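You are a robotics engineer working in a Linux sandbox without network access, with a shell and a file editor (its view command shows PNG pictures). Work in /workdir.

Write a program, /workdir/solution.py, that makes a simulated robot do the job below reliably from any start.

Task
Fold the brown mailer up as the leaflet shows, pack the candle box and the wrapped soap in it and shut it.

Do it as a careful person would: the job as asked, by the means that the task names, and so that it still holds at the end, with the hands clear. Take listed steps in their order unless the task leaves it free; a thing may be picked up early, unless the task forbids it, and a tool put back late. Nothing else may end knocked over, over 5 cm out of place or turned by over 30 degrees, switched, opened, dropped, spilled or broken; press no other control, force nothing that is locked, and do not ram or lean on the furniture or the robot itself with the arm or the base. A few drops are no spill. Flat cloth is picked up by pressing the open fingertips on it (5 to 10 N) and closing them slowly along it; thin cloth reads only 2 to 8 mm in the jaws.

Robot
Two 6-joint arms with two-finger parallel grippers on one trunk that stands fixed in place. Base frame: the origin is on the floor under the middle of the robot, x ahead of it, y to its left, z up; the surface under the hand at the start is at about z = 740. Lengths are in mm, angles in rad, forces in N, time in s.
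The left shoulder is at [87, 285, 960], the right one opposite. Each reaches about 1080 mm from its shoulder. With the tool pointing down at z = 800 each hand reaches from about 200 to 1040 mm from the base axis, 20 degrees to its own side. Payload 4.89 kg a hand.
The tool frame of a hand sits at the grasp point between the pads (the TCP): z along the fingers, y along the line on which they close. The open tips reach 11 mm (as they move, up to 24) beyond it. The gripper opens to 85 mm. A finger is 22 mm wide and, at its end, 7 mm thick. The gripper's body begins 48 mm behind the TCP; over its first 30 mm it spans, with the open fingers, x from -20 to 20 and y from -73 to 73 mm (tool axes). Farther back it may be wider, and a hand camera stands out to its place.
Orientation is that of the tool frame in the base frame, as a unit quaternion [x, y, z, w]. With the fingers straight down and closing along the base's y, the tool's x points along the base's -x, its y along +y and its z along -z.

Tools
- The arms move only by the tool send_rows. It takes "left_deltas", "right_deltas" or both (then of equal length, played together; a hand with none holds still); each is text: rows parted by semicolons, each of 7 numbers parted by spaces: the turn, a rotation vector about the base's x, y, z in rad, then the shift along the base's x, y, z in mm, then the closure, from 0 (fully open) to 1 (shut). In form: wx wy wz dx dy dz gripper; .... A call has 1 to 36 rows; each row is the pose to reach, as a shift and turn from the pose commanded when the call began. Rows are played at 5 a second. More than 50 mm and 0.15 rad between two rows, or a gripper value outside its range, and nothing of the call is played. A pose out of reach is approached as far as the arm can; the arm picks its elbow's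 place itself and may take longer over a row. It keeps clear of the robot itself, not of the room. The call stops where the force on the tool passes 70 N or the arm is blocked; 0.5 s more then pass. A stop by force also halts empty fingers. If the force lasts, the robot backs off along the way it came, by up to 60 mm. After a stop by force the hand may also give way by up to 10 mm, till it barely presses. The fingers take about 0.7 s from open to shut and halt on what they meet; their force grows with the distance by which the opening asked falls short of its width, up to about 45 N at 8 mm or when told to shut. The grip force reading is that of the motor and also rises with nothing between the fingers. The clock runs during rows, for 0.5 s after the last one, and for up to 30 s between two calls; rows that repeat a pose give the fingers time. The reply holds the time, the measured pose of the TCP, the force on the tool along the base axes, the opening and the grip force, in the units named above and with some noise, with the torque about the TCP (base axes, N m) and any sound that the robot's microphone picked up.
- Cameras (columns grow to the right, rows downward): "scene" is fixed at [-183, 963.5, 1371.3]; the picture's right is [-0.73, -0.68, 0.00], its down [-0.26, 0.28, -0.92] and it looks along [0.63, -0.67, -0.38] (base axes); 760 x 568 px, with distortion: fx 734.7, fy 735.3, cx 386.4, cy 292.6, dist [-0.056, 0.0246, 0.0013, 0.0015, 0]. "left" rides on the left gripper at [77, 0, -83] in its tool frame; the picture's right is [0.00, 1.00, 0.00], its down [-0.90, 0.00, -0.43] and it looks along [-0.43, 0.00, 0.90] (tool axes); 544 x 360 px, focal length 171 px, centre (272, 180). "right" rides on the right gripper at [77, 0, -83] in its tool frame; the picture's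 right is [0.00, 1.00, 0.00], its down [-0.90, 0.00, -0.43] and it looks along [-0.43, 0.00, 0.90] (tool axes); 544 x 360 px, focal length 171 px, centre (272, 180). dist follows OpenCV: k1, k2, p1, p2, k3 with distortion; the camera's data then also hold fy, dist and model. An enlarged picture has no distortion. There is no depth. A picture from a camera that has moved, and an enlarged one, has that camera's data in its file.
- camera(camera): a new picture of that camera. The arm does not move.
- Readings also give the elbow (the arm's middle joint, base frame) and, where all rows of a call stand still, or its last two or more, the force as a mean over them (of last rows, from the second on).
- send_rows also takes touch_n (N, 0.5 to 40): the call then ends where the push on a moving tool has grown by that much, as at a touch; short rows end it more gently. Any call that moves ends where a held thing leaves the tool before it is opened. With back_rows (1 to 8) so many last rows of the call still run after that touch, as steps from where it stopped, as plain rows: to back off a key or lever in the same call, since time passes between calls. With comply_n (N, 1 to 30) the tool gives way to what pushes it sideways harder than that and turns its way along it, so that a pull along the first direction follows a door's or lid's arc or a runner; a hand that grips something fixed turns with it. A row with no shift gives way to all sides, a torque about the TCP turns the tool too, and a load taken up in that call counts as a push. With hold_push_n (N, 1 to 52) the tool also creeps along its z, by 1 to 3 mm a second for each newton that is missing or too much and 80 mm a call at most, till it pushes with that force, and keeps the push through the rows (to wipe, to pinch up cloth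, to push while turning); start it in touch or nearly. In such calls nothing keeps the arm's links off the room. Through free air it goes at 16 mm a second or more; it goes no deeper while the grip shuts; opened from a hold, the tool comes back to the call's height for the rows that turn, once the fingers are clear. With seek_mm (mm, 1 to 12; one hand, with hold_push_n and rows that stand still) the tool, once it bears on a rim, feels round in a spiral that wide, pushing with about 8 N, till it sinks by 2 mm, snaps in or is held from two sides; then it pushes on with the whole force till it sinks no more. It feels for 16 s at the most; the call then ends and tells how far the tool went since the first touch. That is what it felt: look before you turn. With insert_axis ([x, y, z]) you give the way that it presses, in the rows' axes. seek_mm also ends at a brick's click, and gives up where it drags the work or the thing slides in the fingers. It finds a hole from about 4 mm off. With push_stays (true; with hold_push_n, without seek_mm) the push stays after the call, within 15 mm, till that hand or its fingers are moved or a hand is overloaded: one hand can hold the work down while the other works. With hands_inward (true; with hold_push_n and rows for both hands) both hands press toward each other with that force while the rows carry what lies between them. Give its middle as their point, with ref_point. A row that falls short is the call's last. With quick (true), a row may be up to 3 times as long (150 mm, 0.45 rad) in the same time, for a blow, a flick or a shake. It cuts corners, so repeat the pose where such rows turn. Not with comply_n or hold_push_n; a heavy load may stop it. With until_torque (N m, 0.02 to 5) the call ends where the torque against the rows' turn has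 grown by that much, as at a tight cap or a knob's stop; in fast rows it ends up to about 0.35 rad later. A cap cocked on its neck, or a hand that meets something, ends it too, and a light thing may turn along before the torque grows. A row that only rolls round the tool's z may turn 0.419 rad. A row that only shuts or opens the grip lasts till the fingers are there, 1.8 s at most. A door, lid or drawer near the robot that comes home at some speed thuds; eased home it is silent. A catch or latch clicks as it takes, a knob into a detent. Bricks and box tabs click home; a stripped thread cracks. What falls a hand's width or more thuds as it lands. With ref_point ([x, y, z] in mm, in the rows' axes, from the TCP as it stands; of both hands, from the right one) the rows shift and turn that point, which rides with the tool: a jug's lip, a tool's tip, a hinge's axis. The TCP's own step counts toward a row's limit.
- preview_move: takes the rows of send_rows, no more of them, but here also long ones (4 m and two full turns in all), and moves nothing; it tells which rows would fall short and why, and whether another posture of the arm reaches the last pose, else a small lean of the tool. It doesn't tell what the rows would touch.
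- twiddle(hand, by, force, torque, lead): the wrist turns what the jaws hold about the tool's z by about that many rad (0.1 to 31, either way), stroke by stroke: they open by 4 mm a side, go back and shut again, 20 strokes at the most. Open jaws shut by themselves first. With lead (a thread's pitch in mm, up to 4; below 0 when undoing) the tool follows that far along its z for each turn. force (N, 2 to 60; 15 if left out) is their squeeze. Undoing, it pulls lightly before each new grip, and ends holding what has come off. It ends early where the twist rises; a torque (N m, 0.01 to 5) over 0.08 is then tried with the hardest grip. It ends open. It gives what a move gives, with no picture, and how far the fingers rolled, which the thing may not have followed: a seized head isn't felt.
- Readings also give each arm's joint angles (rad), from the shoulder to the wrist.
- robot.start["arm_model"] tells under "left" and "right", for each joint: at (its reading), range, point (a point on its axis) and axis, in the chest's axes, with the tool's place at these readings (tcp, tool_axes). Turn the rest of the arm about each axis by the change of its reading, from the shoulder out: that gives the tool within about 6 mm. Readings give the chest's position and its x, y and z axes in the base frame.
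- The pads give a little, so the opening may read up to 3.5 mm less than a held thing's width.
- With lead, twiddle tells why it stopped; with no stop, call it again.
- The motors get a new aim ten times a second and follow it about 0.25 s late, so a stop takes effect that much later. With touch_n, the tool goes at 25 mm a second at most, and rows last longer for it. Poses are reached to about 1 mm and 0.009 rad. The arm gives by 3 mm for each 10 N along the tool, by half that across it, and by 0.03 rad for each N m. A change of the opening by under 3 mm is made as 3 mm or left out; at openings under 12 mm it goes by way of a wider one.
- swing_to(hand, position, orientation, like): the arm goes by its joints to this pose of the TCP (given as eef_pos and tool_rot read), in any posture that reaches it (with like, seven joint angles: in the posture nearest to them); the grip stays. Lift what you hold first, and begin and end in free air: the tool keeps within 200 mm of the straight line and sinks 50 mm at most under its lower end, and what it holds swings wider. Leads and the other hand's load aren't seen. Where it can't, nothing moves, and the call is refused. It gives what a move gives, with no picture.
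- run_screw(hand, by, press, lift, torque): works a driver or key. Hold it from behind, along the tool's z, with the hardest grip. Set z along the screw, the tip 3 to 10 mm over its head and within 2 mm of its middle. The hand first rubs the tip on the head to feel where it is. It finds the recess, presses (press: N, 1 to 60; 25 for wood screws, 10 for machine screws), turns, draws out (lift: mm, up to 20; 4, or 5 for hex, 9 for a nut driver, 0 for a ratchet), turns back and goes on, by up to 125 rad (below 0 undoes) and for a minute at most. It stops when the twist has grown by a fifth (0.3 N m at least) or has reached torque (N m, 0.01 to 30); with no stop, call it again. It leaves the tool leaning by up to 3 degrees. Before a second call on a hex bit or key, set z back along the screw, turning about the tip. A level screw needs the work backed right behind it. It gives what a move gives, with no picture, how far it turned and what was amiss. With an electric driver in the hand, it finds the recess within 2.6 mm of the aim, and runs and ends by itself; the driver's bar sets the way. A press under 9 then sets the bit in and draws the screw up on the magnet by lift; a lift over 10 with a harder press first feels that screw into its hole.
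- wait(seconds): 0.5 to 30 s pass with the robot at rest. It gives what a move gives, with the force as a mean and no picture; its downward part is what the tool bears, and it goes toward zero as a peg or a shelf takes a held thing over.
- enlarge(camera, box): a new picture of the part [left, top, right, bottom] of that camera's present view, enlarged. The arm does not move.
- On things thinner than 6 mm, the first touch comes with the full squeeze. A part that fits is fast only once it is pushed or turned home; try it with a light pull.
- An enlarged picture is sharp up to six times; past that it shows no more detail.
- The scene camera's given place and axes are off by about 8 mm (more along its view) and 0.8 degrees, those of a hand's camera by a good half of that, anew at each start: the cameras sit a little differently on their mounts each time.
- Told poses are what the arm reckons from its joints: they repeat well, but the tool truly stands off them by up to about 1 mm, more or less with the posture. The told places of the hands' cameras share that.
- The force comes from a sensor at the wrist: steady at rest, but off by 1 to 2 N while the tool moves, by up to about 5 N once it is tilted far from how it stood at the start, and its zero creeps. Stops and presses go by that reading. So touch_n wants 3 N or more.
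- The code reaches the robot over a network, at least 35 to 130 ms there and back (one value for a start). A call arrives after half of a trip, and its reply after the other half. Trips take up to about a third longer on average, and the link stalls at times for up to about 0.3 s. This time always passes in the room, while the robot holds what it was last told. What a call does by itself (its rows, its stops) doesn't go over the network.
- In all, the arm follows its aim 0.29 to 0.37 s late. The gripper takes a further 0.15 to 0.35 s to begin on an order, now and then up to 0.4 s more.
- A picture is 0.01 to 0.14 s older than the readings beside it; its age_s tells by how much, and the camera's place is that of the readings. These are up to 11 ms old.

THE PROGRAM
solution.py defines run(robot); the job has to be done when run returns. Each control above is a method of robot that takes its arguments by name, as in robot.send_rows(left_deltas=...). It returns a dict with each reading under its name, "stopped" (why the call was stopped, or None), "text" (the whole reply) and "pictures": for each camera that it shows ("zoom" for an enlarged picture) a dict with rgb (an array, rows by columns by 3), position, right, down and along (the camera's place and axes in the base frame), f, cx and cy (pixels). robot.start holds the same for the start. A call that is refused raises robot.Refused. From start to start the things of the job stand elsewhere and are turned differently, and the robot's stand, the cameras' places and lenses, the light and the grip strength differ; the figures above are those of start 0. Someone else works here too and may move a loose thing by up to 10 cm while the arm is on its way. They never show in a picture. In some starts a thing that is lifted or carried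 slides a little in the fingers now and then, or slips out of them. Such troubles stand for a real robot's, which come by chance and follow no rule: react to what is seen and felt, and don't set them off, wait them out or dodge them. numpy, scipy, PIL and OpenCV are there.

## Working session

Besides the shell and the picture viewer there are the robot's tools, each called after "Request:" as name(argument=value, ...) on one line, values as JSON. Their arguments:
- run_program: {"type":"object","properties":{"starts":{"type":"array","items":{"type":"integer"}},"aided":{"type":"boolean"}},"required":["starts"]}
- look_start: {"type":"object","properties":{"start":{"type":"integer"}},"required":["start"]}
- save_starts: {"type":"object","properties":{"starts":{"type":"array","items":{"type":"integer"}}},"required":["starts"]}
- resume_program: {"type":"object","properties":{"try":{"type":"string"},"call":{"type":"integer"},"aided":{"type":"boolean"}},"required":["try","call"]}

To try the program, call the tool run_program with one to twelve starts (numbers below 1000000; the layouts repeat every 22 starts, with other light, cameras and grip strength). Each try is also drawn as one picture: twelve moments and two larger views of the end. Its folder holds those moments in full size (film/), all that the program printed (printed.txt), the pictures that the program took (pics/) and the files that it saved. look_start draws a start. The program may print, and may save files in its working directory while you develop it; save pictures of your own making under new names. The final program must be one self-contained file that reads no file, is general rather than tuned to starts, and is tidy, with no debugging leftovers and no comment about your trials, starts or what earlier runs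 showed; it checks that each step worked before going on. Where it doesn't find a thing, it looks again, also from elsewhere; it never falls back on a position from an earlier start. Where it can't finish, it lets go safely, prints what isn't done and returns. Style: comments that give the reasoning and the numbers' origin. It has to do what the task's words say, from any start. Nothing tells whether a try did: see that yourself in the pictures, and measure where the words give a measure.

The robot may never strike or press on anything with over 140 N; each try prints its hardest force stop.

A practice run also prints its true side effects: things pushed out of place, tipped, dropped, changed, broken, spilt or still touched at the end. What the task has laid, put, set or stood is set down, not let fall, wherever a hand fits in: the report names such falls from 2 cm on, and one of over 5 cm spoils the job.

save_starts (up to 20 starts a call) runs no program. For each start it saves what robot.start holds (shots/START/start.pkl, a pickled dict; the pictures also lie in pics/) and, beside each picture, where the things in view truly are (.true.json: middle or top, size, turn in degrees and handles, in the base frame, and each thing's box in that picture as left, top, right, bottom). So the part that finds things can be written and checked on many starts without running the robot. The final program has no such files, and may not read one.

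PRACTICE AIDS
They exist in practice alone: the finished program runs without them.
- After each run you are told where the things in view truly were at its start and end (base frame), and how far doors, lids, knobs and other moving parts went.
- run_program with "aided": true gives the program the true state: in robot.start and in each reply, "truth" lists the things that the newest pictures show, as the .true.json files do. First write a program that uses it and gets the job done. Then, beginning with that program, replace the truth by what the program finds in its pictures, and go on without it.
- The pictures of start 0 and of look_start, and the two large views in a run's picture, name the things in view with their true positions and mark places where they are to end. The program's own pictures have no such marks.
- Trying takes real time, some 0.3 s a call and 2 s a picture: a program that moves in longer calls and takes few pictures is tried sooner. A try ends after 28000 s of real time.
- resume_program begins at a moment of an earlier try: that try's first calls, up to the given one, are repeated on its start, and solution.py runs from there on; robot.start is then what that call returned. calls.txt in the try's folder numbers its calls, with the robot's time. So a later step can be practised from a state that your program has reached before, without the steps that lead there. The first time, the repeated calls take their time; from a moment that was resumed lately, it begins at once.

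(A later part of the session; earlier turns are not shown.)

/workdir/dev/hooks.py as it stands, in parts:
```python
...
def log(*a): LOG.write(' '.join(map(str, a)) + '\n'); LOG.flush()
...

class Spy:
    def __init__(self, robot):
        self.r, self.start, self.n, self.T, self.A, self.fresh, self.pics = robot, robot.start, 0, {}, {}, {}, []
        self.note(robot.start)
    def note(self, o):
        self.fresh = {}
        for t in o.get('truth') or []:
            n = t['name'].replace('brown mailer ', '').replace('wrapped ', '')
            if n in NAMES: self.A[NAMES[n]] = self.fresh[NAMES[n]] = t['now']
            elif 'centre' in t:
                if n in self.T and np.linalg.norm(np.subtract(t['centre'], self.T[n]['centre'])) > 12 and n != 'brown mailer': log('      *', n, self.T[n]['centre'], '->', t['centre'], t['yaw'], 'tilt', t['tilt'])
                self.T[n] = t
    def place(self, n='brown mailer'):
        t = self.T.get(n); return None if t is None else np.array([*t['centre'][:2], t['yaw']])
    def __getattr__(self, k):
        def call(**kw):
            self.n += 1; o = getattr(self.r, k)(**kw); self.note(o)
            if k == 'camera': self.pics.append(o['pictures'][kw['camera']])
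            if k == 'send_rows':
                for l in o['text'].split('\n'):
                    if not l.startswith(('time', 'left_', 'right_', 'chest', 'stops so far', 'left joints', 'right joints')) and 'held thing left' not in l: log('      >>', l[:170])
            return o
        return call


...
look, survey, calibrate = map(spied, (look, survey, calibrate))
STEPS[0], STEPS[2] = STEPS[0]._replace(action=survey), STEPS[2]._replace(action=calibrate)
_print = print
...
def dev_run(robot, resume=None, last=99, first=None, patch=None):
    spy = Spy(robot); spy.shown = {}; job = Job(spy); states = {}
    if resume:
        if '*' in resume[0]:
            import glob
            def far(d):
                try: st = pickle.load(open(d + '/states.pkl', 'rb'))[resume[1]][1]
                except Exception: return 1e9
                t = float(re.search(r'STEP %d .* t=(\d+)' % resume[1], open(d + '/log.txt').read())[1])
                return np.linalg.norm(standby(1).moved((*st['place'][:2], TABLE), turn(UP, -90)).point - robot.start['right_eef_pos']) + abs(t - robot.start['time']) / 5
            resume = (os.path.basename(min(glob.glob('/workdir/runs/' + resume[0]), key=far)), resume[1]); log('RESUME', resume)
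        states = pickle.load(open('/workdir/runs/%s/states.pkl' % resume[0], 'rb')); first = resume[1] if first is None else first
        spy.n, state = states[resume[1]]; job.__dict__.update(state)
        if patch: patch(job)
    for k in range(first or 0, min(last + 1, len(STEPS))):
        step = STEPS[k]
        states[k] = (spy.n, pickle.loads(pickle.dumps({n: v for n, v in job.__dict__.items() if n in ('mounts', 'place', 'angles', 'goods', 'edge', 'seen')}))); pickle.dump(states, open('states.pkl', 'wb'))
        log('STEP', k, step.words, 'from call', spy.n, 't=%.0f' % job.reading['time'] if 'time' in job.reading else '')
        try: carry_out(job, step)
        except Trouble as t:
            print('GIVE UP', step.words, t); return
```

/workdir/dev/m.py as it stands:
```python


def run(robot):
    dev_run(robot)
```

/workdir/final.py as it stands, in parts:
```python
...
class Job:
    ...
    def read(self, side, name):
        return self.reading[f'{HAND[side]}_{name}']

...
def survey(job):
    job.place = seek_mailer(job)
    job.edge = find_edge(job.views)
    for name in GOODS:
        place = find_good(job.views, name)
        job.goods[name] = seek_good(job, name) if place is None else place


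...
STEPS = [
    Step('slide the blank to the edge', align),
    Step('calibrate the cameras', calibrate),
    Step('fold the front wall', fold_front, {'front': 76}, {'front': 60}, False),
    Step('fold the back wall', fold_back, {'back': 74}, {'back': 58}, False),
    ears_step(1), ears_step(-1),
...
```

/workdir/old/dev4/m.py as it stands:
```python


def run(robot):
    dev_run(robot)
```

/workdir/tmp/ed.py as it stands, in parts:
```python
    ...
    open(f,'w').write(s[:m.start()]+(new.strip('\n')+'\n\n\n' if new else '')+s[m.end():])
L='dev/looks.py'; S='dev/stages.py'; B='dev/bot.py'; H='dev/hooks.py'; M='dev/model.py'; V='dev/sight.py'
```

Request:
run_program(starts=[2200,2201,2202,2203,2204,2205,2206,2207,2208,2209,2210])

```text
start 2200: the program ran to its end; ended at 764 s after 299 calls; force stops 0; side effects: none; picture: runs/063_start2200/film.png
truly, at the start (base frame, mm): brown mailer middle [760.0, 44.0, 741.0], turned -64.0 degrees; candle box middle [778.0, 467.0, 749.0], turned 83.0 degrees; brown mailer inside top [764.0, 46.0, 743.0], turned -64.0 degrees; wrapped soap middle [661.0, -410.0, 750.0], turned 5.0 degrees; brown mailer left inner wall middle [669.0, 233.0, 741.0], turned to 0.0 degrees (shut 90.0, open 0.0); brown mailer left wall top middle [684.0, 202.0, 741.0], turned to 0.0 degrees (shut 90.0, open 0.0); brown mailer left outer wall middle [699.0, 170.0, 741.0], turned to 0.0 degrees (shut 90.0, open 0.0); brown mailer left back ear middle [785.0, 203.0, 741.0], turned to 0.0 degrees (shut 90.0, open 0.0); brown mailer right front ear middle [735.0, -115.0, 741.0], turned to -0.0 degrees (shut 90.0, open 0.0); brown mailer front wall middle [676.0, 4.0, 741.0], turned to 0.0 degrees (shut 90.0,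 open 0.0); brown mailer left lid wing middle [875.0, 233.0, 741.0], turned to 0.0 degrees (shut 90.0, open 0.0); brown mailer left front ear middle [620.0, 124.0, 741.0], turned to -0.0 degrees (shut 90.0, open 0.0); brown mailer right outer wall middle [820.0, -82.0, 741.0], turned to 0.0 degrees (shut 90.0, open 0.0); brown mailer right wall top middle [836.0, -113.0, 741.0], turned to 0.0 degrees (shut 90.0, open 0.0); brown mailer right inner wall middle [850.0, -144.0, 741.0], turned to 0.0 degrees (shut 90.0, open 0.0); brown mailer back wall middle [844.0, 85.0, 741.0], turned to -0.0 degrees (shut 90.0, open 0.0)
truly, at the end (base frame, mm): brown mailer right wall top middle [677.0, -107.0, 804.0], turned to 93.7 degrees (shut 90.0, open 0.0); brown mailer left wall top middle [685.0, 104.0, 804.0], turned to 93.7 degrees (shut 90.0, open 0.0); brown mailer right outer wall middle [677.0, -110.0, 773.0], turned to 89.6 degrees (shut 90.0, open 0.0); brown mailer left outer wall middle [685.0, 107.0, 773.0], turned to 89.6 degrees (shut 90.0, open 0.0); brown mailer right lid wing middle [677.0, -98.0, 780.0], turned to 90.2 degrees (shut 90.0, open 0.0); brown mailer right inner wall middle [677.0, -103.0, 773.0], turned to 85.6 degrees (shut 90.0, open 0.0); brown mailer left lid wing middle [684.0, 95.0, 780.0], turned to 90.0 degrees (shut 90.0, open 0.0); brown mailer left inner wall middle [685.0, 100.0, 773.0], turned to 85.7 degrees (shut 90.0, open 0.0); brown mailer lid middle [681.0, -2.0, 803.0], turned to 89.8 degrees (shut 90.0, open 0.0); brown mailer tuck flap middle [622.0, 1.0, 774.0], turned to 89.8 degrees (shut 90.0, open 0.0); brown mailer front wall middle [619.0, 1.0, 773.0], turned to 89.1 degrees (shut 90.0, open 0.0); brown mailer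 back wall middle [742.0, -4.0, 773.0], turned to 91.2 degrees (shut 90.0, open 0.0)
truly, parts that move: brown mailer left inner wall turns from 90 (shut) to 0 (open) degrees: 0 at the start, 0 to 108.2 on the way, 85.7 at the end; brown mailer left wall top turns from 90 (shut) to 0 (open) degrees: 0 at the start, -0.3 to 98.2 on the way, 93.7 at the end; brown mailer left outer wall turns from 90 (shut) to 0 (open) degrees: 0 at the start, 0 to 90.4 on the way, 89.6 at the end; brown mailer left back ear turns from 90 (shut) to 0 (open) degrees: 0 at the start, -16.9 to 161.9 on the way, 89.6 at the end; brown mailer right front ear turns from 90 (shut) to 0 (open) degrees: -0 at the start, -12.2 to 160.1 on the way, 89.5 at the end; brown mailer front wall turns from 90 (shut) to 0 (open) degrees: 0 at the start, 0 to 143.6 on the way, 89.1 at the end; brown mailer left lid wing turns from 90 (shut) to 0 (open) degrees: 0 at the start, -0.7 to 170.7 on the way, 90 at the end; brown mailer left front ear turns from 90 (shut) to 0 (open) degrees: -0 at the start, -12.2 to 159.6 on the way, 89.5 at the end
Trying to pack the soap: the soap has slipped out of the fingers.
The mailer is folded, packed and shut.

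start 2201: the program ran to its end; ended at 751 s after 297 calls; force stops 0; side effects: none; picture: runs/063_start2201/film.png
truly, at the start (base frame, mm): brown mailer middle [719.0, 64.0, 741.0], turned -27.0 degrees; candle box middle [608.0, 369.0, 749.0], turned 70.0 degrees; brown mailer inside top [720.0, 68.0, 743.0], turned -27.0 degrees; wrapped soap middle [740.0, -285.0, 750.0], turned 83.0 degrees; brown mailer left inner wall middle [532.0, 159.0, 741.0], turned to 0.0 degrees (shut 90.0, open 0.0); brown mailer left wall top middle [563.0, 143.0, 741.0], turned to 0.0 degrees (shut 90.0, open 0.0); brown mailer left outer wall middle [594.0, 127.0, 741.0], turned to 0.0 degrees (shut 90.0, open 0.0); brown mailer left back ear middle [642.0, 206.0, 741.0], turned to 0.0 degrees (shut 90.0, open 0.0); brown mailer front wall middle [677.0, -19.0, 741.0], turned to 0.0 degrees (shut 90.0, open 0.0); brown mailer left front ear middle [559.0, 42.0, 741.0], turned to -0.0 degrees (shut 90.0, open 0.0); brown mailer left lid wing middle [695.0, 284.0, 741.0], turned to 0.0 degrees (shut 90.0, open 0.0); brown mailer right front ear middle [795.0, -78.0, 741.0], turned to -0.0 degrees (shut 90.0, open 0.0); brown mailer back wall middle [761.0, 147.0, 741.0], turned to -0.0 degrees (shut 90.0, open 0.0); brown mailer lid middle [802.0, 229.0, 741.0], turned to -0.0 degrees (shut 90.0, open 0.0)
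truly, at the end (base frame, mm): brown mailer right wall top middle [678.0, -109.0, 804.0], turned to 93.6 degrees (shut 90.0, open 0.0); brown mailer left wall top middle [681.0, 101.0, 804.0], turned to 93.6 degrees (shut 90.0, open 0.0); brown mailer right outer wall middle [678.0, -112.0, 773.0], turned to 89.6 degrees (shut 90.0, open 0.0); brown mailer left outer wall middle [681.0, 105.0, 773.0], turned to 89.6 degrees (shut 90.0, open 0.0); brown mailer right lid wing middle [677.0, -101.0, 780.0], turned to 89.8 degrees (shut 90.0, open 0.0); brown mailer right inner wall middle [678.0, -105.0, 773.0], turned to 85.8 degrees (shut 90.0, open 0.0); brown mailer left lid wing middle [680.0, 93.0, 780.0], turned to 89.3 degrees (shut 90.0, open 0.0); brown mailer left inner wall middle [681.0, 97.0, 773.0], turned to 85.7 degrees (shut 90.0, open 0.0); brown mailer lid middle [679.0, -4.0, 803.0], turned to 89.9 degrees (shut 90.0, open 0.0); brown mailer tuck flap middle [620.0, -3.0, 774.0], turned to 89.8 degrees (shut 90.0, open 0.0); brown mailer front wall middle [617.0, -3.0, 773.0], turned to 89.1 degrees (shut 90.0, open 0.0); brown mailer back wall middle [740.0, -5.0, 773.0], turned to 91.2 degrees (shut 90.0, open 0.0); stamp tin lid middle [965.0, -550.0, 778.0], turned -90.0 degrees
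truly, parts that move: brown mailer left inner wall turns from 90 (shut) to 0 (open) degrees: 0 at the start, 0 to 108.3 on the way, 85.7 at the end; brown mailer left wall top turns from 90 (shut) to 0 (open) degrees: 0 at the start, -0.3 to 98.2 on the way, 93.6 at the end; brown mailer left outer wall turns from 90 (shut) to 0 (open) degrees: 0 at the start, 0 to 90.4 on the way, 89.6 at the end; brown mailer left back ear turns from 90 (shut) to 0 (open) degrees: 0 at the start, -18.3 to 161.9 on the way, 89.6 at the end; brown mailer front wall turns from 90 (shut) to 0 (open) degrees: 0 at the start, -0.1 to 143.8 on the way, 89.1 at the end; brown mailer left front ear turns from 90 (shut) to 0 (open) degrees: -0 at the start, -12.7 to 161.7 on the way, 89.5 at the end; brown mailer left lid wing turns from 90 (shut) to 0 (open) degrees: 0 at the start, 0 to 169.2 on the way, 89.3 at the end; brown mailer right front ear turns from 90 (shut) to 0 (open) degrees: -0 at the start, -12.7 to 162.2 on the way, 89.5 at the end
The mailer is folded, packed and shut.

start 2202: the program ran to its end; ended at 759 s after 278 calls; force stops 0; side effects: none; picture: runs/063_start2202/film.png
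truly, at the start (base frame, mm): brown mailer middle [634.0, -88.0, 741.0], turned -100.0 degrees; candle box middle [610.0, 306.0, 749.0], turned 125.0 degrees; brown mailer inside top [638.0, -89.0, 743.0], turned -100.0 degrees; wrapped soap middle [623.0, -494.0, 750.0], turned 11.0 degrees; brown mailer right inner wall middle [597.0, -294.0, 741.0], turned to 0.0 degrees (shut 90.0, open 0.0); brown mailer right wall top middle [603.0, -260.0, 741.0], turned to 0.0 degrees (shut 90.0, open 0.0); brown mailer right front ear middle [520.0, -202.0, 741.0], turned to -0.0 degrees (shut 90.0, open 0.0); brown mailer right outer wall middle [609.0, -226.0, 741.0], turned to 0.0 degrees (shut 90.0, open 0.0); brown mailer left front ear middle [567.0, 59.0, 741.0], turned to -0.0 degrees (shut 90.0, open 0.0); brown mailer left wall top middle [665.0, 84.0, 741.0], turned to 0.0 degrees (shut 90.0, open 0.0); brown mailer left inner wall middle [671.0, 118.0, 741.0], turned to 0.0 degrees (shut 90.0, open 0.0); brown mailer left outer wall middle [658.0, 50.0, 741.0], turned to 0.0 degrees (shut 90.0, open 0.0); brown mailer right back ear middle [701.0, -234.0, 741.0], turned to 0.0 degrees (shut 90.0, open 0.0); brown mailer front wall middle [542.0, -72.0, 741.0], turned to 0.0 degrees (shut 90.0, open 0.0); brown mailer left back ear middle [747.0, 26.0, 741.0], turned to 0.0 degrees (shut 90.0, open 0.0); brown mailer right lid wing middle [795.0, -239.0, 741.0], turned to 0.0 degrees (shut 90.0, open 0.0)
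truly, at the end (base frame, mm): brown mailer right wall top middle [606.0, -112.0, 804.0], turned to 93.6 degrees (shut 90.0, open 0.0); brown mailer left wall top middle [626.0, 97.0, 804.0], turned to 93.7 degrees (shut 90.0, open 0.0); brown mailer right outer wall middle [605.0, -116.0, 773.0], turned to 89.6 degrees (shut 90.0, open 0.0); brown mailer right lid wing middle [606.0, -103.0, 781.0], turned to 92.7 degrees (shut 90.0, open 0.0); brown mailer right inner wall middle [606.0, -108.0, 773.0], turned to 85.7 degrees (shut 90.0, open 0.0); brown mailer left outer wall middle [626.0, 100.0, 773.0], turned to 89.6 degrees (shut 90.0, open 0.0); brown mailer left lid wing middle [624.0, 88.0, 781.0], turned to 93.7 degrees (shut 90.0, open 0.0); brown mailer left inner wall middle [625.0, 93.0, 773.0], turned to 85.7 degrees (shut 90.0, open 0.0); brown mailer lid middle [616.0, -8.0, 804.0], turned to 89.2 degrees (shut 90.0, open 0.0); brown mailer tuck flap middle [557.0, -2.0, 775.0], turned to 90.4 degrees (shut 90.0, open 0.0); brown mailer front wall middle [554.0, -2.0, 773.0], turned to 89.1 degrees (shut 90.0, open 0.0); brown mailer back wall middle [676.0, -13.0, 773.0], turned to 91.2 degrees (shut 90.0, open 0.0)
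truly, parts that move: brown mailer right inner wall turns from 90 (shut) to 0 (open) degrees: 0 at the start, 0 to 110 on the way, 85.7 at the end; brown mailer right wall top turns from 90 (shut) to 0 (open) degrees: 0 at the start, -0.2 to 97.6 on the way, 93.6 at the end; brown mailer right front ear turns from 90 (shut) to 0 (open) degrees: -0 at the start, -9.8 to 161.3 on the way, 89.5 at the end; brown mailer right outer wall turns from 90 (shut) to 0 (open) degrees: 0 at the start, 0 to 90.4 on the way, 89.6 at the end; brown mailer left front ear turns from 90 (shut) to 0 (open) degrees: -0 at the start, -9.8 to 161.3 on the way, 89.5 at the end; brown mailer left wall top turns from 90 (shut) to 0 (open) degrees: 0 at the start, -0.3 to 98.2 on the way, 93.7 at the end; brown mailer left inner wall turns from 90 (shut) to 0 (open) degrees: 0 at the start, 0 to 108.1 on the way, 85.7 at the end; brown mailer left outer wall turns from 90 (shut) to 0 (open) degrees: 0 at the start, 0 to 90.4 on the way, 89.6 at the end
The mailer is folded, packed and shut.

start 2203: the program ran to its end; ended at 757 s after 278 calls; force stops 0; side effects: none; picture: runs/063_start2203/film.png
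truly, at the start (base frame, mm): brown mailer middle [747.0, -68.0, 741.0], turned -107.0 degrees; candle box middle [787.0, 336.0, 749.0], turned -164.0 degrees; brown mailer inside top [750.0, -69.0, 743.0], turned -107.0 degrees; wrapped soap middle [636.0, -421.0, 750.0], turned -142.0 degrees; brown mailer right inner wall middle [687.0, -268.0, 741.0], turned to 0.0 degrees (shut 90.0, open 0.0); brown mailer right wall top middle [696.0, -235.0, 741.0], turned to 0.0 degrees (shut 90.0, open 0.0); brown mailer right outer wall middle [706.0, -202.0, 741.0], turned to 0.0 degrees (shut 90.0, open 0.0); brown mailer left front ear middle [697.0, 85.0, 741.0], turned to -0.0 degrees (shut 90.0, open 0.0); brown mailer right front ear middle [621.0, -168.0, 741.0], turned to -0.0 degrees (shut 90.0, open 0.0); brown mailer right back ear middle [796.0, -221.0, 741.0], turned to 0.0 degrees (shut 90.0, open 0.0); brown mailer front wall middle [658.0, -41.0, 741.0], turned to 0.0 degrees (shut 90.0, open 0.0); brown mailer left outer wall middle [787.0, 66.0, 741.0], turned to 0.0 degrees (shut 90.0, open 0.0); brown mailer left wall top middle [797.0, 100.0, 741.0], turned to 0.0 degrees (shut 90.0, open 0.0); brown mailer right lid wing middle [890.0, -236.0, 741.0], turned to 0.0 degrees (shut 90.0, open 0.0); brown mailer left inner wall middle [807.0, 132.0, 741.0], turned to 0.0 degrees (shut 90.0, open 0.0); brown mailer back wall middle [836.0, -95.0, 741.0], turned to -0.0 degrees (shut 90.0, open 0.0)
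truly, at the end (base frame, mm): brown mailer right wall top middle [663.0, -111.0, 804.0], turned to 93.5 degrees (shut 90.0, open 0.0); brown mailer left wall top middle [680.0, 99.0, 804.0], turned to 93.7 degrees (shut 90.0, open 0.0); brown mailer right outer wall middle [663.0, -114.0, 773.0], turned to 89.6 degrees (shut 90.0, open 0.0); brown mailer right lid wing middle [664.0, -101.0, 780.0], turned to 92.9 degrees (shut 90.0, open 0.0); brown mailer right inner wall middle [664.0, -107.0, 773.0], turned to 85.9 degrees (shut 90.0, open 0.0); brown mailer left outer wall middle [681.0, 102.0, 773.0], turned to 89.6 degrees (shut 90.0, open 0.0); brown mailer left lid wing middle [679.0, 91.0, 780.0], turned to 89.9 degrees (shut 90.0, open 0.0); brown mailer left inner wall middle [680.0, 95.0, 773.0], turned to 85.7 degrees (shut 90.0, open 0.0); brown mailer lid middle [672.0, -6.0, 804.0], turned to 89.4 degrees (shut 90.0, open 0.0); brown mailer tuck flap middle [613.0, -1.0, 775.0], turned to 90.2 degrees (shut 90.0, open 0.0); brown mailer back wall middle [733.0, -11.0, 773.0], turned to 91.2 degrees (shut 90.0, open 0.0); brown mailer front wall middle [610.0, -1.0, 773.0], turned to 89.1 degrees (shut 90.0, open 0.0)
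truly, parts that move: brown mailer right inner wall turns from 90 (shut) to 0 (open) degrees: 0 at the start, 0 to 109.2 on the way, 85.9 at the end; brown mailer right wall top turns from 90 (shut) to 0 (open) degrees: 0 at the start, -0.2 to 95.6 on the way, 93.5 at the end; brown mailer right outer wall turns from 90 (shut) to 0 (open) degrees: 0 at the start, 0 to 90.4 on the way, 89.6 at the end; brown mailer left front ear turns from 90 (shut) to 0 (open) degrees: -0 at the start, -11.8 to 160.5 on the way, 89.5 at the end; brown mailer right front ear turns from 90 (shut) to 0 (open) degrees: -0 at the start, -11.8 to 159.9 on the way, 89.5 at the end; brown mailer right back ear turns from 90 (shut) to 0 (open) degrees: 0 at the start, -17.3 to 161.7 on the way, 89.6 at the end; brown mailer front wall turns from 90 (shut) to 0 (open) degrees: 0 at the start, 0 to 143.4 on the way, 89.1 at the end; brown mailer left outer wall turns from 90 (shut) to 0 (open) degrees: 0 at the start, 0 to 90.4 on the way, 89.6 at the end
The mailer is folded, packed and shut.

start 2204: the program ran to its end; ended at 784 s after 303 calls; force stops 0; side effects: none; picture: runs/063_start2204/film.png
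truly, at the start (base frame, mm): brown mailer middle [789.0, -66.0, 741.0], turned 42.0 degrees; candle box middle [800.0, 417.0, 749.0], turned -3.0 degrees; brown mailer inside top [786.0, -63.0, 743.0], turned 42.0 degrees; wrapped soap middle [833.0, -317.0, 750.0], turned -118.0 degrees; brown mailer tuck flap middle [608.0, 138.0, 741.0], turned to -0.0 degrees (shut 90.0, open 0.0); brown mailer right lid wing middle [756.0, 153.0, 741.0], turned to 0.0 degrees (shut 90.0, open 0.0); brown mailer lid middle [666.0, 72.0, 741.0], turned to -0.0 degrees (shut 90.0, open 0.0); brown mailer right back ear middle [827.0, 91.0, 741.0], turned to 0.0 degrees (shut 90.0, open 0.0); brown mailer left lid wing middle [575.0, -7.0, 741.0], turned to 0.0 degrees (shut 90.0, open 0.0); brown mailer back wall middle [727.0, 4.0, 741.0], turned to -0.0 degrees (shut 90.0, open 0.0); brown mailer left back ear middle [629.0, -85.0, 741.0], turned to 0.0 degrees (shut 90.0, open 0.0); brown mailer right outer wall middle [893.0, 27.0, 741.0], turned to 0.0 degrees (shut 90.0, open 0.0); brown mailer right wall top middle [919.0, 50.0, 741.0], turned to 0.0 degrees (shut 90.0, open 0.0); brown mailer right inner wall middle [945.0, 73.0, 741.0], turned to 0.0 degrees (shut 90.0, open 0.0)
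truly, at the end (base frame, mm): brown mailer right wall top middle [663.0, -108.0, 804.0], turned to 93.5 degrees (shut 90.0, open 0.0); brown mailer left wall top middle [673.0, 102.0, 804.0], turned to 94.1 degrees (shut 90.0, open 0.0); brown mailer right outer wall middle [663.0, -111.0, 773.0], turned to 89.6 degrees (shut 90.0, open 0.0); brown mailer right lid wing middle [663.0, -100.0, 781.0], turned to 90.2 degrees (shut 90.0, open 0.0); brown mailer right inner wall middle [664.0, -104.0, 773.0], turned to 85.9 degrees (shut 90.0, open 0.0); brown mailer left outer wall middle [674.0, 106.0, 773.0], turned to 89.6 degrees (shut 90.0, open 0.0); brown mailer left lid wing middle [672.0, 94.0, 781.0], turned to 90.3 degrees (shut 90.0, open 0.0); brown mailer left inner wall middle [673.0, 99.0, 773.0], turned to 85.2 degrees (shut 90.0, open 0.0); brown mailer lid middle [669.0, -3.0, 805.0], turned to 88.8 degrees (shut 90.0, open 0.0); brown mailer tuck flap middle [610.0, 0.0, 776.0], turned to 90.8 degrees (shut 90.0, open 0.0); brown mailer front wall middle [607.0, 0.0, 773.0], turned to 89.2 degrees (shut 90.0, open 0.0); stamp tin lid middle [965.0, -500.0, 778.0], turned -90.0 degrees; stamp tin middle [965.0, -500.0, 760.0], turned -90.0 degrees
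truly, parts that move: brown mailer tuck flap turns from 90 (shut) to 0 (open) degrees: -0 at the start, -0 to 127.4 on the way, 90.8 at the end; brown mailer right lid wing turns from 90 (shut) to 0 (open) degrees: 0 at the start, -1.5 to 171.1 on the way, 90.2 at the end; brown mailer lid turns from 90 (shut) to 0 (open) degrees: -0 at the start, -7.1 to 88.8 on the way, 88.8 at the end; brown mailer right back ear turns from 90 (shut) to 0 (open) degrees: 0 at the start, -17.6 to 161.6 on the way, 89.6 at the end; brown mailer left lid wing turns from 90 (shut) to 0 (open) degrees: 0 at the start, -0.6 to 171.3 on the way, 90.3 at the end; brown mailer back wall turns from 90 (shut) to 0 (open) degrees: -0 at the start, -0 to 145.4 on the way, 91.1 at the end; brown mailer left back ear turns from 90 (shut) to 0 (open) degrees: 0 at the start, -17.6 to 161.1 on the way, 89.6 at the end; brown mailer right outer wall turns from 90 (shut) to 0 (open) degrees: 0 at the start, 0 to 90.4 on the way, 89.6 at the end
The mailer is folded, packed and shut.

start 2205: the program ran to its end; ended at 748 s after 278 calls; force stops 0; side effects: none; picture: runs/063_start2205/film.png
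truly, at the start (base frame, mm): brown mailer middle [771.0, -32.0, 741.0], turned -45.0 degrees; candle box middle [810.0, 338.0, 749.0], turned 134.0 degrees; brown mailer inside top [774.0, -29.0, 743.0], turned -45.0 degrees; wrapped soap middle [783.0, -397.0, 750.0], turned 175.0 degrees; brown mailer left inner wall middle [622.0, 115.0, 741.0], turned to 0.0 degrees (shut 90.0, open 0.0); brown mailer left back ear middle [741.0, 127.0, 741.0], turned to 0.0 degrees (shut 90.0, open 0.0); brown mailer left wall top middle [647.0, 91.0, 741.0], turned to 0.0 degrees (shut 90.0, open 0.0); brown mailer left lid wing middle [816.0, 185.0, 741.0], turned to 0.0 degrees (shut 90.0, open 0.0); brown mailer front wall middle [706.0, -98.0, 741.0], turned to 0.0 degrees (shut 90.0, open 0.0); brown mailer left outer wall middle [672.0, 67.0, 741.0], turned to 0.0 degrees (shut 90.0, open 0.0); brown mailer right front ear middle [801.0, -190.0, 741.0], turned to -0.0 degrees (shut 90.0, open 0.0); brown mailer left front ear middle [612.0, -4.0, 741.0], turned to -0.0 degrees (shut 90.0, open 0.0); brown mailer back wall middle [837.0, 35.0, 741.0], turned to -0.0 degrees (shut 90.0, open 0.0); brown mailer lid middle [901.0, 100.0, 741.0], turned to -0.0 degrees (shut 90.0, open 0.0); brown mailer right outer wall middle [871.0, -130.0, 741.0], turned to 0.0 degrees (shut 90.0, open 0.0); brown mailer right wall top middle [895.0, -155.0, 741.0], turned to 0.0 degrees (shut 90.0, open 0.0)
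truly, at the end (base frame, mm): brown mailer right wall top middle [685.0, -108.0, 804.0], turned to 94.1 degrees (shut 90.0, open 0.0); brown mailer left wall top middle [686.0, 103.0, 804.0], turned to 93.6 degrees (shut 90.0, open 0.0); brown mailer right outer wall middle [685.0, -111.0, 773.0], turned to 89.6 degrees (shut 90.0, open 0.0); brown mailer left outer wall middle [686.0, 106.0, 773.0], turned to 89.6 degrees (shut 90.0, open 0.0); brown mailer right lid wing middle [684.0, -99.0, 780.0], turned to 91.0 degrees (shut 90.0, open 0.0); brown mailer right inner wall middle [685.0, -104.0, 773.0], turned to 85.2 degrees (shut 90.0, open 0.0); brown mailer left lid wing middle [686.0, 93.0, 780.0], turned to 93.2 degrees (shut 90.0, open 0.0); brown mailer left inner wall middle [686.0, 99.0, 773.0], turned to 85.7 degrees (shut 90.0, open 0.0); brown mailer lid middle [686.0, -2.0, 804.0], turned to 89.5 degrees (shut 90.0, open 0.0); brown mailer tuck flap middle [626.0, -2.0, 775.0], turned to 90.2 degrees (shut 90.0, open 0.0); brown mailer front wall middle [623.0, -2.0, 773.0], turned to 89.1 degrees (shut 90.0, open 0.0); brown mailer back wall middle [746.0, -3.0, 773.0], turned to 91.2 degrees (shut 90.0, open 0.0)
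truly, parts that move: brown mailer left inner wall turns from 90 (shut) to 0 (open) degrees: 0 at the start, 0 to 108.2 on the way, 85.7 at the end; brown mailer left back ear turns from 90 (shut) to 0 (open) degrees: 0 at the start, -17.8 to 162.3 on the way, 89.6 at the end; brown mailer left wall top turns from 90 (shut) to 0 (open) degrees: 0 at the start, -0.3 to 98.2 on the way, 93.6 at the end; brown mailer left lid wing turns from 90 (shut) to 0 (open) degrees: 0 at the start, -0.7 to 171.8 on the way, 93.2 at the end; brown mailer front wall turns from 90 (shut) to 0 (open) degrees: 0 at the start, 0 to 142.1 on the way, 89.1 at the end; brown mailer left outer wall turns from 90 (shut) to 0 (open) degrees: 0 at the start, 0 to 90.4 on the way, 89.6 at the end; brown mailer right front ear turns from 90 (shut) to 0 (open) degrees: -0 at the start, -9.6 to 158.9 on the way, 89.5 at the end; brown mailer left front ear turns from 90 (shut) to 0 (open) degrees: -0 at the start, -9.6 to 159.9 on the way, 89.5 at the end
The mailer is folded, packed and shut.

start 2206: the program ran to its end; ended at 825 s after 323 calls; force stops 0; side effects: none; picture: runs/063_start2206/film.png
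truly, at the start (base frame, mm): brown mailer middle [723.0, 77.0, 741.0], turned -99.0 degrees; candle box middle [856.0, 368.0, 749.0], turned -36.0 degrees; brown mailer inside top [727.0, 76.0, 743.0], turned -99.0 degrees; wrapped soap middle [705.0, -262.0, 750.0], turned -110.0 degrees; brown mailer right inner wall middle [692.0, -130.0, 741.0], turned to 0.0 degrees (shut 90.0, open 0.0); brown mailer left inner wall middle [754.0, 284.0, 741.0], turned to 0.0 degrees (shut 90.0, open 0.0); brown mailer left front ear middle [652.0, 221.0, 741.0], turned to -0.0 degrees (shut 90.0, open 0.0); brown mailer left wall top middle [749.0, 250.0, 741.0], turned to 0.0 degrees (shut 90.0, open 0.0); brown mailer right wall top middle [697.0, -96.0, 741.0], turned to 0.0 degrees (shut 90.0, open 0.0); brown mailer left outer wall middle [744.0, 215.0, 741.0], turned to 0.0 degrees (shut 90.0, open 0.0); brown mailer right outer wall middle [702.0, -62.0, 741.0], turned to 0.0 degrees (shut 90.0, open 0.0); brown mailer right back ear middle [794.0, -68.0, 741.0], turned to 0.0 degrees (shut 90.0, open 0.0); brown mailer right front ear middle [613.0, -40.0, 741.0], turned to -0.0 degrees (shut 90.0, open 0.0); brown mailer left back ear middle [833.0, 194.0, 741.0], turned to 0.0 degrees (shut 90.0, open 0.0); brown mailer front wall middle [631.0, 91.0, 741.0], turned to 0.0 degrees (shut 90.0, open 0.0); brown mailer right lid wing middle [888.0, -70.0, 741.0], turned to 0.0 degrees (shut 90.0, open 0.0)
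truly, at the end (base frame, mm): brown mailer middle [684.0, -8.0, 741.0], turned -89.0 degrees; brown mailer right wall top middle [685.0, -114.0, 804.0], turned to 94.0 degrees (shut 90.0, open 0.0); brown mailer left wall top middle [683.0, 97.0, 804.0], turned to 93.3 degrees (shut 90.0, open 0.0); brown mailer right outer wall middle [685.0, -117.0, 773.0], turned to 89.6 degrees (shut 90.0, open 0.0); brown mailer right front ear middle [650.0, -114.0, 772.0], turned to 89.5 degrees (shut 90.0, open 0.0); brown mailer left outer wall middle [683.0, 100.0, 773.0], turned to 89.6 degrees (shut 90.0, open 0.0); brown mailer right lid wing middle [685.0, -104.0, 780.0], turned to 94.5 degrees (shut 90.0, open 0.0); brown mailer right inner wall middle [685.0, -110.0, 773.0], turned to 85.4 degrees (shut 90.0, open 0.0); brown mailer left lid wing middle [683.0, 89.0, 780.0], turned to 89.7 degrees (shut 90.0, open 0.0); brown mailer left inner wall middle [683.0, 93.0, 773.0], turned to 86.0 degrees (shut 90.0, open 0.0); brown mailer lid middle [684.0, -8.0, 803.0], turned to 90.0 degrees (shut 90.0, open 0.0); brown mailer tuck flap middle [625.0, -9.0, 774.0], turned to 89.7 degrees (shut 90.0, open 0.0); brown mailer front wall middle [622.0, -9.0, 773.0], turned to 89.2 degrees (shut 90.0, open 0.0); brown mailer back wall middle [745.0, -8.0, 773.0], turned to 91.2 degrees (shut 90.0, open 0.0); stamp tin lid middle [1015.0, -450.0, 778.0], turned -90.0 degrees; stamp tin middle [1015.0, -450.0, 760.0], turned -90.0 degrees
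truly, parts that move: brown mailer right inner wall turns from 90 (shut) to 0 (open) degrees: 0 at the start, 0 to 110.3 on the way, 85.4 at the end; brown mailer left inner wall turns from 90 (shut) to 0 (open) degrees: 0 at the start, 0 to 108.3 on the way, 86 at the end; brown mailer left front ear turns from 90 (shut) to 0 (open) degrees: -0 at the start, -10.6 to 160 on the way, 89.5 at the end; brown mailer left wall top turns from 90 (shut) to 0 (open) degrees: 0 at the start, -0.3 to 98.3 on the way, 93.3 at the end; brown mailer right wall top turns from 90 (shut) to 0 (open) degrees: 0 at the start, 0 to 97.5 on the way, 94 at the end; brown mailer left outer wall turns from 90 (shut) to 0 (open) degrees: 0 at the start, 0 to 90.4 on the way, 89.6 at the end; brown mailer right outer wall turns from 90 (shut) to 0 (open) degrees: 0 at the start, 0 to 90.4 on the way, 89.6 at the end; brown mailer right back ear turns from 90 (shut) to 0 (open) degrees: 0 at the start, -18.5 to 163.6 on the way, 89.6 at the end
Trying to fold the right ears: the holding hand has lost the card.
Trying to fold the right wing: the holding hand has lost the card.
Trying to fold the right wing: the fold has not taken.
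The mailer is folded, packed and shut.

start 2207: the program ran to its end; ended at 738 s after 285 calls; force stops 0; side effects: none; picture: runs/063_start2207/film.png
truly, at the start (base frame, mm): brown mailer middle [655.0, -25.0, 741.0], turned 3.0 degrees; candle box middle [717.0, 411.0, 749.0], turned -152.0 degrees; brown mailer inside top [655.0, -21.0, 743.0], turned 3.0 degrees; wrapped soap middle [703.0, -387.0, 750.0], turned -78.0 degrees; brown mailer tuck flap middle [639.0, 247.0, 741.0], turned to -0.0 degrees (shut 90.0, open 0.0); brown mailer lid middle [644.0, 159.0, 741.0], turned to -0.0 degrees (shut 90.0, open 0.0); brown mailer left lid wing middle [524.0, 153.0, 741.0], turned to 0.0 degrees (shut 90.0, open 0.0); brown mailer back wall middle [650.0, 68.0, 741.0], turned to -0.0 degrees (shut 90.0, open 0.0); brown mailer right lid wing middle [765.0, 167.0, 741.0], turned to 0.0 degrees (shut 90.0, open 0.0); brown mailer left back ear middle [518.0, 59.0, 741.0], turned to 0.0 degrees (shut 90.0, open 0.0); brown mailer front wall middle [661.0, -117.0, 741.0], turned to 0.0 degrees (shut 90.0, open 0.0); brown mailer left front ear middle [529.0, -124.0, 741.0], turned to -0.0 degrees (shut 90.0, open 0.0); brown mailer right back ear middle [782.0, 75.0, 741.0], turned to 0.0 degrees (shut 90.0, open 0.0); brown mailer right front ear middle [793.0, -108.0, 741.0], turned to -0.0 degrees (shut 90.0, open 0.0); brown mailer left outer wall middle [516.0, -33.0, 741.0], turned to -0.0 degrees (shut 90.0, open 0.0); brown mailer left wall top middle [481.0, -35.0, 741.0], turned to -0.0 degrees (shut 90.0, open 0.0)
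truly, at the end (base frame, mm): brown mailer right wall top middle [618.0, -106.0, 804.0], turned to 94.2 degrees (shut 90.0, open 0.0); brown mailer left wall top middle [623.0, 104.0, 804.0], turned to 93.8 degrees (shut 90.0, open 0.0); brown mailer right outer wall middle [618.0, -109.0, 773.0], turned to 89.6 degrees (shut 90.0, open 0.0); brown mailer right lid wing middle [618.0, -97.0, 781.0], turned to 92.1 degrees (shut 90.0, open 0.0); brown mailer left outer wall middle [623.0, 108.0, 773.0], turned to 89.6 degrees (shut 90.0, open 0.0); brown mailer right inner wall middle [618.0, -102.0, 773.0], turned to 85.1 degrees (shut 90.0, open 0.0); brown mailer left lid wing middle [622.0, 96.0, 781.0], turned to 90.0 degrees (shut 90.0, open 0.0); brown mailer left inner wall middle [623.0, 101.0, 773.0], turned to 85.6 degrees (shut 90.0, open 0.0); brown mailer lid middle [621.0, -1.0, 804.0], turned to 89.1 degrees (shut 90.0, open 0.0); brown mailer tuck flap middle [561.0, 1.0, 776.0], turned to 90.6 degrees (shut 90.0, open 0.0); brown mailer front wall middle [558.0, 1.0, 773.0], turned to 89.2 degrees (shut 90.0, open 0.0); brown mailer back wall middle [681.0, -2.0, 773.0], turned to 91.2 degrees (shut 90.0, open 0.0); stamp tin lid middle [915.0, -550.0, 778.0], turned -90.0 degrees
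truly, parts that move: brown mailer tuck flap turns from 90 (shut) to 0 (open) degrees: -0 at the start, -0.4 to 123.8 on the way, 90.6 at the end; brown mailer lid turns from 90 (shut) to 0 (open) degrees: -0 at the start, -7.3 to 89.1 on the way, 89.1 at the end; brown mailer left lid wing turns from 90 (shut) to 0 (open) degrees: 0 at the start, -0.6 to 170.7 on the way, 90 at the end; brown mailer back wall turns from 90 (shut) to 0 (open) degrees: -0 at the start, -0 to 145.1 on the way, 91.2 at the end; brown mailer right lid wing turns from 90 (shut) to 0 (open) degrees: 0 at the start, -1.4 to 170 on the way, 92.1 at the end; brown mailer left back ear turns from 90 (shut) to 0 (open) degrees: 0 at the start, -16.9 to 161.2 on the way, 89.6 at the end; brown mailer front wall turns from 90 (shut) to 0 (open) degrees: 0 at the start, -0.1 to 143.9 on the way, 89.2 at the end; brown mailer left front ear turns from 90 (shut) to 0 (open) degrees: -0 at the start, -12.6 to 160.5 on the way, 89.5 at the end
The mailer is folded, packed and shut.

start 2208: the program ran to its end; ended at 753 s after 275 calls; force stops 0; side effects: none; picture: runs/063_start2208/film.png
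truly, at the start (base frame, mm): brown mailer middle [751.0, 10.0, 741.0], turned -128.0 degrees; candle box middle [1009.0, 254.0, 749.0], turned -123.0 degrees; brown mailer inside top [754.0, 7.0, 743.0], turned -128.0 degrees; wrapped soap middle [844.0, -429.0, 750.0], turned 54.0 degrees; brown mailer right inner wall middle [621.0, -154.0, 741.0], turned to 0.0 degrees (shut 90.0, open 0.0); brown mailer right back ear middle [741.0, -151.0, 741.0], turned to 0.0 degrees (shut 90.0, open 0.0); brown mailer right lid wing middle [821.0, -200.0, 741.0], turned to 0.0 degrees (shut 90.0, open 0.0); brown mailer right wall top middle [642.0, -127.0, 741.0], turned to 0.0 degrees (shut 90.0, open 0.0); brown mailer right outer wall middle [664.0, -100.0, 741.0], turned to 0.0 degrees (shut 90.0, open 0.0); brown mailer right front ear middle [597.0, -37.0, 741.0], turned to -0.0 degrees (shut 90.0, open 0.0); brown mailer back wall middle [824.0, -48.0, 741.0], turned to -0.0 degrees (shut 90.0, open 0.0); brown mailer lid middle [896.0, -105.0, 741.0], turned to -0.0 degrees (shut 90.0, open 0.0); brown mailer tuck flap middle [964.0, -160.0, 741.0], turned to -0.0 degrees (shut 90.0, open 0.0)
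truly, at the end (base frame, mm): brown mailer right wall top middle [674.0, -95.0, 804.0], turned to 93.6 degrees (shut 90.0, open 0.0); brown mailer left wall top middle [686.0, 115.0, 804.0], turned to 93.8 degrees (shut 90.0, open 0.0); brown mailer right outer wall middle [674.0, -98.0, 773.0], turned to 89.6 degrees (shut 90.0, open 0.0); brown mailer left outer wall middle [686.0, 119.0, 773.0], turned to 89.6 degrees (shut 90.0, open 0.0); brown mailer right lid wing middle [674.0, -85.0, 781.0], turned to 92.9 degrees (shut 90.0, open 0.0); brown mailer right inner wall middle [674.0, -91.0, 773.0], turned to 85.7 degrees (shut 90.0, open 0.0); brown mailer left lid wing middle [685.0, 107.0, 781.0], turned to 90.2 degrees (shut 90.0, open 0.0); brown mailer left inner wall middle [686.0, 112.0, 773.0], turned to 85.6 degrees (shut 90.0, open 0.0); brown mailer lid middle [680.0, 10.0, 804.0], turned to 88.9 degrees (shut 90.0, open 0.0); brown mailer tuck flap middle [621.0, 14.0, 776.0], turned to 90.7 degrees (shut 90.0, open 0.0); brown mailer front wall middle [618.0, 14.0, 773.0], turned to 89.1 degrees (shut 90.0, open 0.0)
truly, parts that move: brown mailer right inner wall turns from 90 (shut) to 0 (open) degrees: 0 at the start, 0 to 106.4 on the way, 85.7 at the end; brown mailer right back ear turns from 90 (shut) to 0 (open) degrees: 0 at the start, -16.9 to 161.6 on the way, 89.6 at the end; brown mailer right lid wing turns from 90 (shut) to 0 (open) degrees: 0 at the start, -1.4 to 170.7 on the way, 92.9 at the end; brown mailer right wall top turns from 90 (shut) to 0 (open) degrees: 0 at the start, 0 to 98.2 on the way, 93.6 at the end; brown mailer right outer wall turns from 90 (shut) to 0 (open) degrees: 0 at the start, 0 to 90.5 on the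 way, 89.6 at the end; brown mailer right front ear turns from 90 (shut) to 0 (open) degrees: -0 at the start, -12.3 to 161.4 on the way, 89.5 at the end; brown mailer back wall turns from 90 (shut) to 0 (open) degrees: -0 at the start, -0 to 145 on the way, 91.2 at the end; brown mailer lid turns from 90 (shut) to 0 (open) degrees: -0 at the start, -7 to 88.9 on the way, 88.9 at the end
The mailer is folded, packed and shut.

start 2209: the program ran to its end; ended at 751 s after 312 calls; force stops 0; side effects: none; picture: runs/063_start2209/film.png
truly, at the start (base frame, mm): brown mailer middle [805.0, -85.0, 741.0], turned 152.0 degrees; candle box middle [683.0, 271.0, 749.0], turned 146.0 degrees; brown mailer inside top [804.0, -89.0, 743.0], turned 152.0 degrees; wrapped soap middle [816.0, -378.0, 750.0], turned 169.0 degrees; brown mailer tuck flap middle [678.0, -326.0, 741.0], turned to -0.0 degrees (shut 90.0, open 0.0); brown mailer lid middle [719.0, -248.0, 741.0], turned to -0.0 degrees (shut 90.0, open 0.0); brown mailer right lid wing middle [612.0, -193.0, 741.0], turned to 0.0 degrees (shut 90.0, open 0.0); brown mailer left lid wing middle [825.0, -306.0, 741.0], turned to 0.0 degrees (shut 90.0, open 0.0); brown mailer right front ear middle [732.0, 58.0, 741.0], turned to -0.0 degrees (shut 90.0, open 0.0); brown mailer back wall middle [762.0, -168.0, 741.0], turned to -0.0 degrees (shut 90.0, open 0.0); brown mailer right inner wall middle [621.0, 13.0, 741.0], turned to 0.0 degrees (shut 90.0, open 0.0); brown mailer right back ear middle [645.0, -104.0, 741.0], turned to 0.0 degrees (shut 90.0, open 0.0); brown mailer right wall top middle [651.0, -3.0, 741.0], turned to 0.0 degrees (shut 90.0, open 0.0); brown mailer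 left back ear middle [879.0, -229.0, 741.0], turned to 0.0 degrees (shut 90.0, open 0.0); brown mailer right outer wall middle [682.0, -20.0, 741.0], turned to 0.0 degrees (shut 90.0, open 0.0); brown mailer front wall middle [849.0, -3.0, 741.0], turned to 0.0 degrees (shut 90.0, open 0.0)
truly, at the end (base frame, mm): brown mailer right wall top middle [681.0, -105.0, 804.0], turned to 93.5 degrees (shut 90.0, open 0.0); brown mailer left wall top middle [681.0, 105.0, 804.0], turned to 93.7 degrees (shut 90.0, open 0.0); brown mailer right outer wall middle [681.0, -109.0, 773.0], turned to 89.6 degrees (shut 90.0, open 0.0); brown mailer left outer wall middle [681.0, 109.0, 773.0], turned to 89.6 degrees (shut 90.0, open 0.0); brown mailer right lid wing middle [680.0, -97.0, 780.0], turned to 90.3 degrees (shut 90.0, open 0.0); brown mailer right inner wall middle [681.0, -101.0, 773.0], turned to 85.8 degrees (shut 90.0, open 0.0); brown mailer left lid wing middle [680.0, 96.0, 780.0], turned to 93.2 degrees (shut 90.0, open 0.0); brown mailer left inner wall middle [681.0, 101.0, 773.0], turned to 85.7 degrees (shut 90.0, open 0.0); brown mailer lid middle [681.0, 0.0, 803.0], turned to 89.8 degrees (shut 90.0, open 0.0); brown mailer tuck flap middle [622.0, 0.0, 774.0], turned to 89.8 degrees (shut 90.0, open 0.0); brown mailer front wall middle [619.0, 0.0, 773.0], turned to 89.1 degrees (shut 90.0, open 0.0)
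truly, parts that move: brown mailer tuck flap turns from 90 (shut) to 0 (open) degrees: -0 at the start, -0.8 to 121.7 on the way, 89.8 at the end; brown mailer lid turns from 90 (shut) to 0 (open) degrees: -0 at the start, -7.6 to 89.8 on the way, 89.8 at the end; brown mailer right lid wing turns from 90 (shut) to 0 (open) degrees: 0 at the start, -1.5 to 170.9 on the way, 90.3 at the end; brown mailer left lid wing turns from 90 (shut) to 0 (open) degrees: 0 at the start, -0.2 to 171.8 on the way, 93.2 at the end; brown mailer right front ear turns from 90 (shut) to 0 (open) degrees: -0 at the start, -12.2 to 160.4 on the way, 89.5 at the end; brown mailer back wall turns from 90 (shut) to 0 (open) degrees: -0 at the start, -0 to 145.4 on the way, 91.2 at the end; brown mailer right inner wall turns from 90 (shut) to 0 (open) degrees: 0 at the start, 0 to 109.8 on the way, 85.8 at the end; brown mailer right back ear turns from 90 (shut) to 0 (open) degrees: 0 at the start, -17.8 to 160.6 on the way, 89.6 at the end
The mailer is folded, packed and shut.

start 2210: the program ran to its end; ended at 816 s after 302 calls; force stops 0; side effects: none; picture: runs/063_start2210/film.png
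truly, at the start (base frame, mm): brown mailer middle [646.0, 32.0, 741.0], turned -72.0 degrees; candle box middle [645.0, 362.0, 749.0], turned -120.0 degrees; brown mailer inside top [650.0, 33.0, 743.0], turned -72.0 degrees; wrapped soap middle [587.0, -336.0, 750.0], turned -48.0 degrees; brown mailer right front ear middle [601.0, -123.0, 741.0], turned to -0.0 degrees (shut 90.0, open 0.0); brown mailer right inner wall middle [712.0, -167.0, 741.0], turned to 0.0 degrees (shut 90.0, open 0.0); brown mailer left inner wall middle [580.0, 230.0, 741.0], turned to 0.0 degrees (shut 90.0, open 0.0); brown mailer right wall top middle [701.0, -134.0, 741.0], turned to 0.0 degrees (shut 90.0, open 0.0); brown mailer left wall top middle [591.0, 198.0, 741.0], turned to 0.0 degrees (shut 90.0, open 0.0); brown mailer right outer wall middle [690.0, -101.0, 741.0], turned to 0.0 degrees (shut 90.0, open 0.0); brown mailer left back ear middle [691.0, 186.0, 741.0], turned to 0.0 degrees (shut 90.0, open 0.0); brown mailer left outer wall middle [602.0, 165.0, 741.0], turned to 0.0 degrees (shut 90.0, open 0.0); brown mailer left lid wing middle [784.0, 204.0, 741.0], turned to 0.0 degrees (shut 90.0, open 0.0); brown mailer front wall middle [558.0, 2.0, 741.0], turned to 0.0 degrees (shut 90.0, open 0.0); brown mailer left front ear middle [517.0, 129.0, 741.0], turned to -0.0 degrees (shut 90.0, open 0.0); brown mailer right back ear middle [775.0, -65.0, 741.0], turned to 0.0 degrees (shut 90.0, open 0.0)
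truly, at the end (base frame, mm): brown mailer right wall top middle [627.0, -116.0, 804.0], turned to 93.5 degrees (shut 90.0, open 0.0); brown mailer left wall top middle [658.0, 92.0, 804.0], turned to 93.3 degrees (shut 90.0, open 0.0); brown mailer right outer wall middle [626.0, -119.0, 773.0], turned to 89.6 degrees (shut 90.0, open 0.0); brown mailer right lid wing middle [627.0, -108.0, 782.0], turned to 90.3 degrees (shut 90.0, open 0.0); brown mailer left outer wall middle [658.0, 95.0, 773.0], turned to 89.6 degrees (shut 90.0, open 0.0); brown mailer left lid wing middle [656.0, 84.0, 782.0], turned to 89.9 degrees (shut 90.0, open 0.0); brown mailer lid middle [643.0, -12.0, 805.0], turned to 88.0 degrees (shut 90.0, open 0.0); brown mailer tuck flap middle [584.0, -3.0, 778.0], turned to 91.6 degrees (shut 90.0, open 0.0); brown mailer front wall middle [581.0, -3.0, 773.0], turned to 89.2 degrees (shut 90.0, open 0.0); brown mailer back wall middle [702.0, -21.0, 773.0], turned to 91.2 degrees (shut 90.0, open 0.0)
truly, parts that move: brown mailer right front ear turns from 90 (shut) to 0 (open) degrees: -0 at the start, -12.5 to 160.6 on the way, 89.5 at the end; brown mailer right inner wall turns from 90 (shut) to 0 (open) degrees: 0 at the start, 0 to 108.5 on the way, 85.8 at the end; brown mailer left inner wall turns from 90 (shut) to 0 (open) degrees: 0 at the start, 0 to 108 on the way, 86 at the end; brown mailer right wall top turns from 90 (shut) to 0 (open) degrees: 0 at the start, 0 to 97.9 on the way, 93.5 at the end; brown mailer left wall top turns from 90 (shut) to 0 (open) degrees: 0 at the start, -0.3 to 98.4 on the way, 93.3 at the end; brown mailer right outer wall turns from 90 (shut) to 0 (open) degrees: 0 at the start, 0 to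 90.4 on the way, 89.6 at the end; brown mailer left back ear turns from 90 (shut) to 0 (open) degrees: 0 at the start, -17.3 to 160.7 on the way, 89.6 at the end; brown mailer left outer wall turns from 90 (shut) to 0 (open) degrees: 0 at the start, -0.1 to 90.4 on the way, 89.6 at the end
Trying to shut the lid: the holding hand has lost the card.
Trying to shut the lid: the fold has not taken.
The mailer is folded, packed and shut.
```

```bash
cd /workdir; cp final.py old/final_063.py
cat > mk.sh <<'E'
cd /workdir; cat final.py dev/hooks.py dev/m.py > solution.py; python3 -c "import solution" && rm -f log.txt
E
python3 - <<'E'
s=open('dev/hooks.py').read()
s=s.replace("STEPS[0], STEPS[2] = STEPS[0]._replace(action=survey), STEPS[2]._replace(action=calibrate)","STEPS[1] = STEPS[1]._replace(action=calibrate)")
s=s.replace("    for k in range(first or 0,","    else: survey(job)\n    for k in range(first or 0,")
s=s.replace(" and 'held thing left' not in l: log",": log")
s=s.replace("class Spy:\n","class Spy:\n    Refused = property(lambda self: self.r.Refused)\n")
open('dev/hooks.py','w').write(s)
E
sh mk.sh
```

```text
(no output)
```

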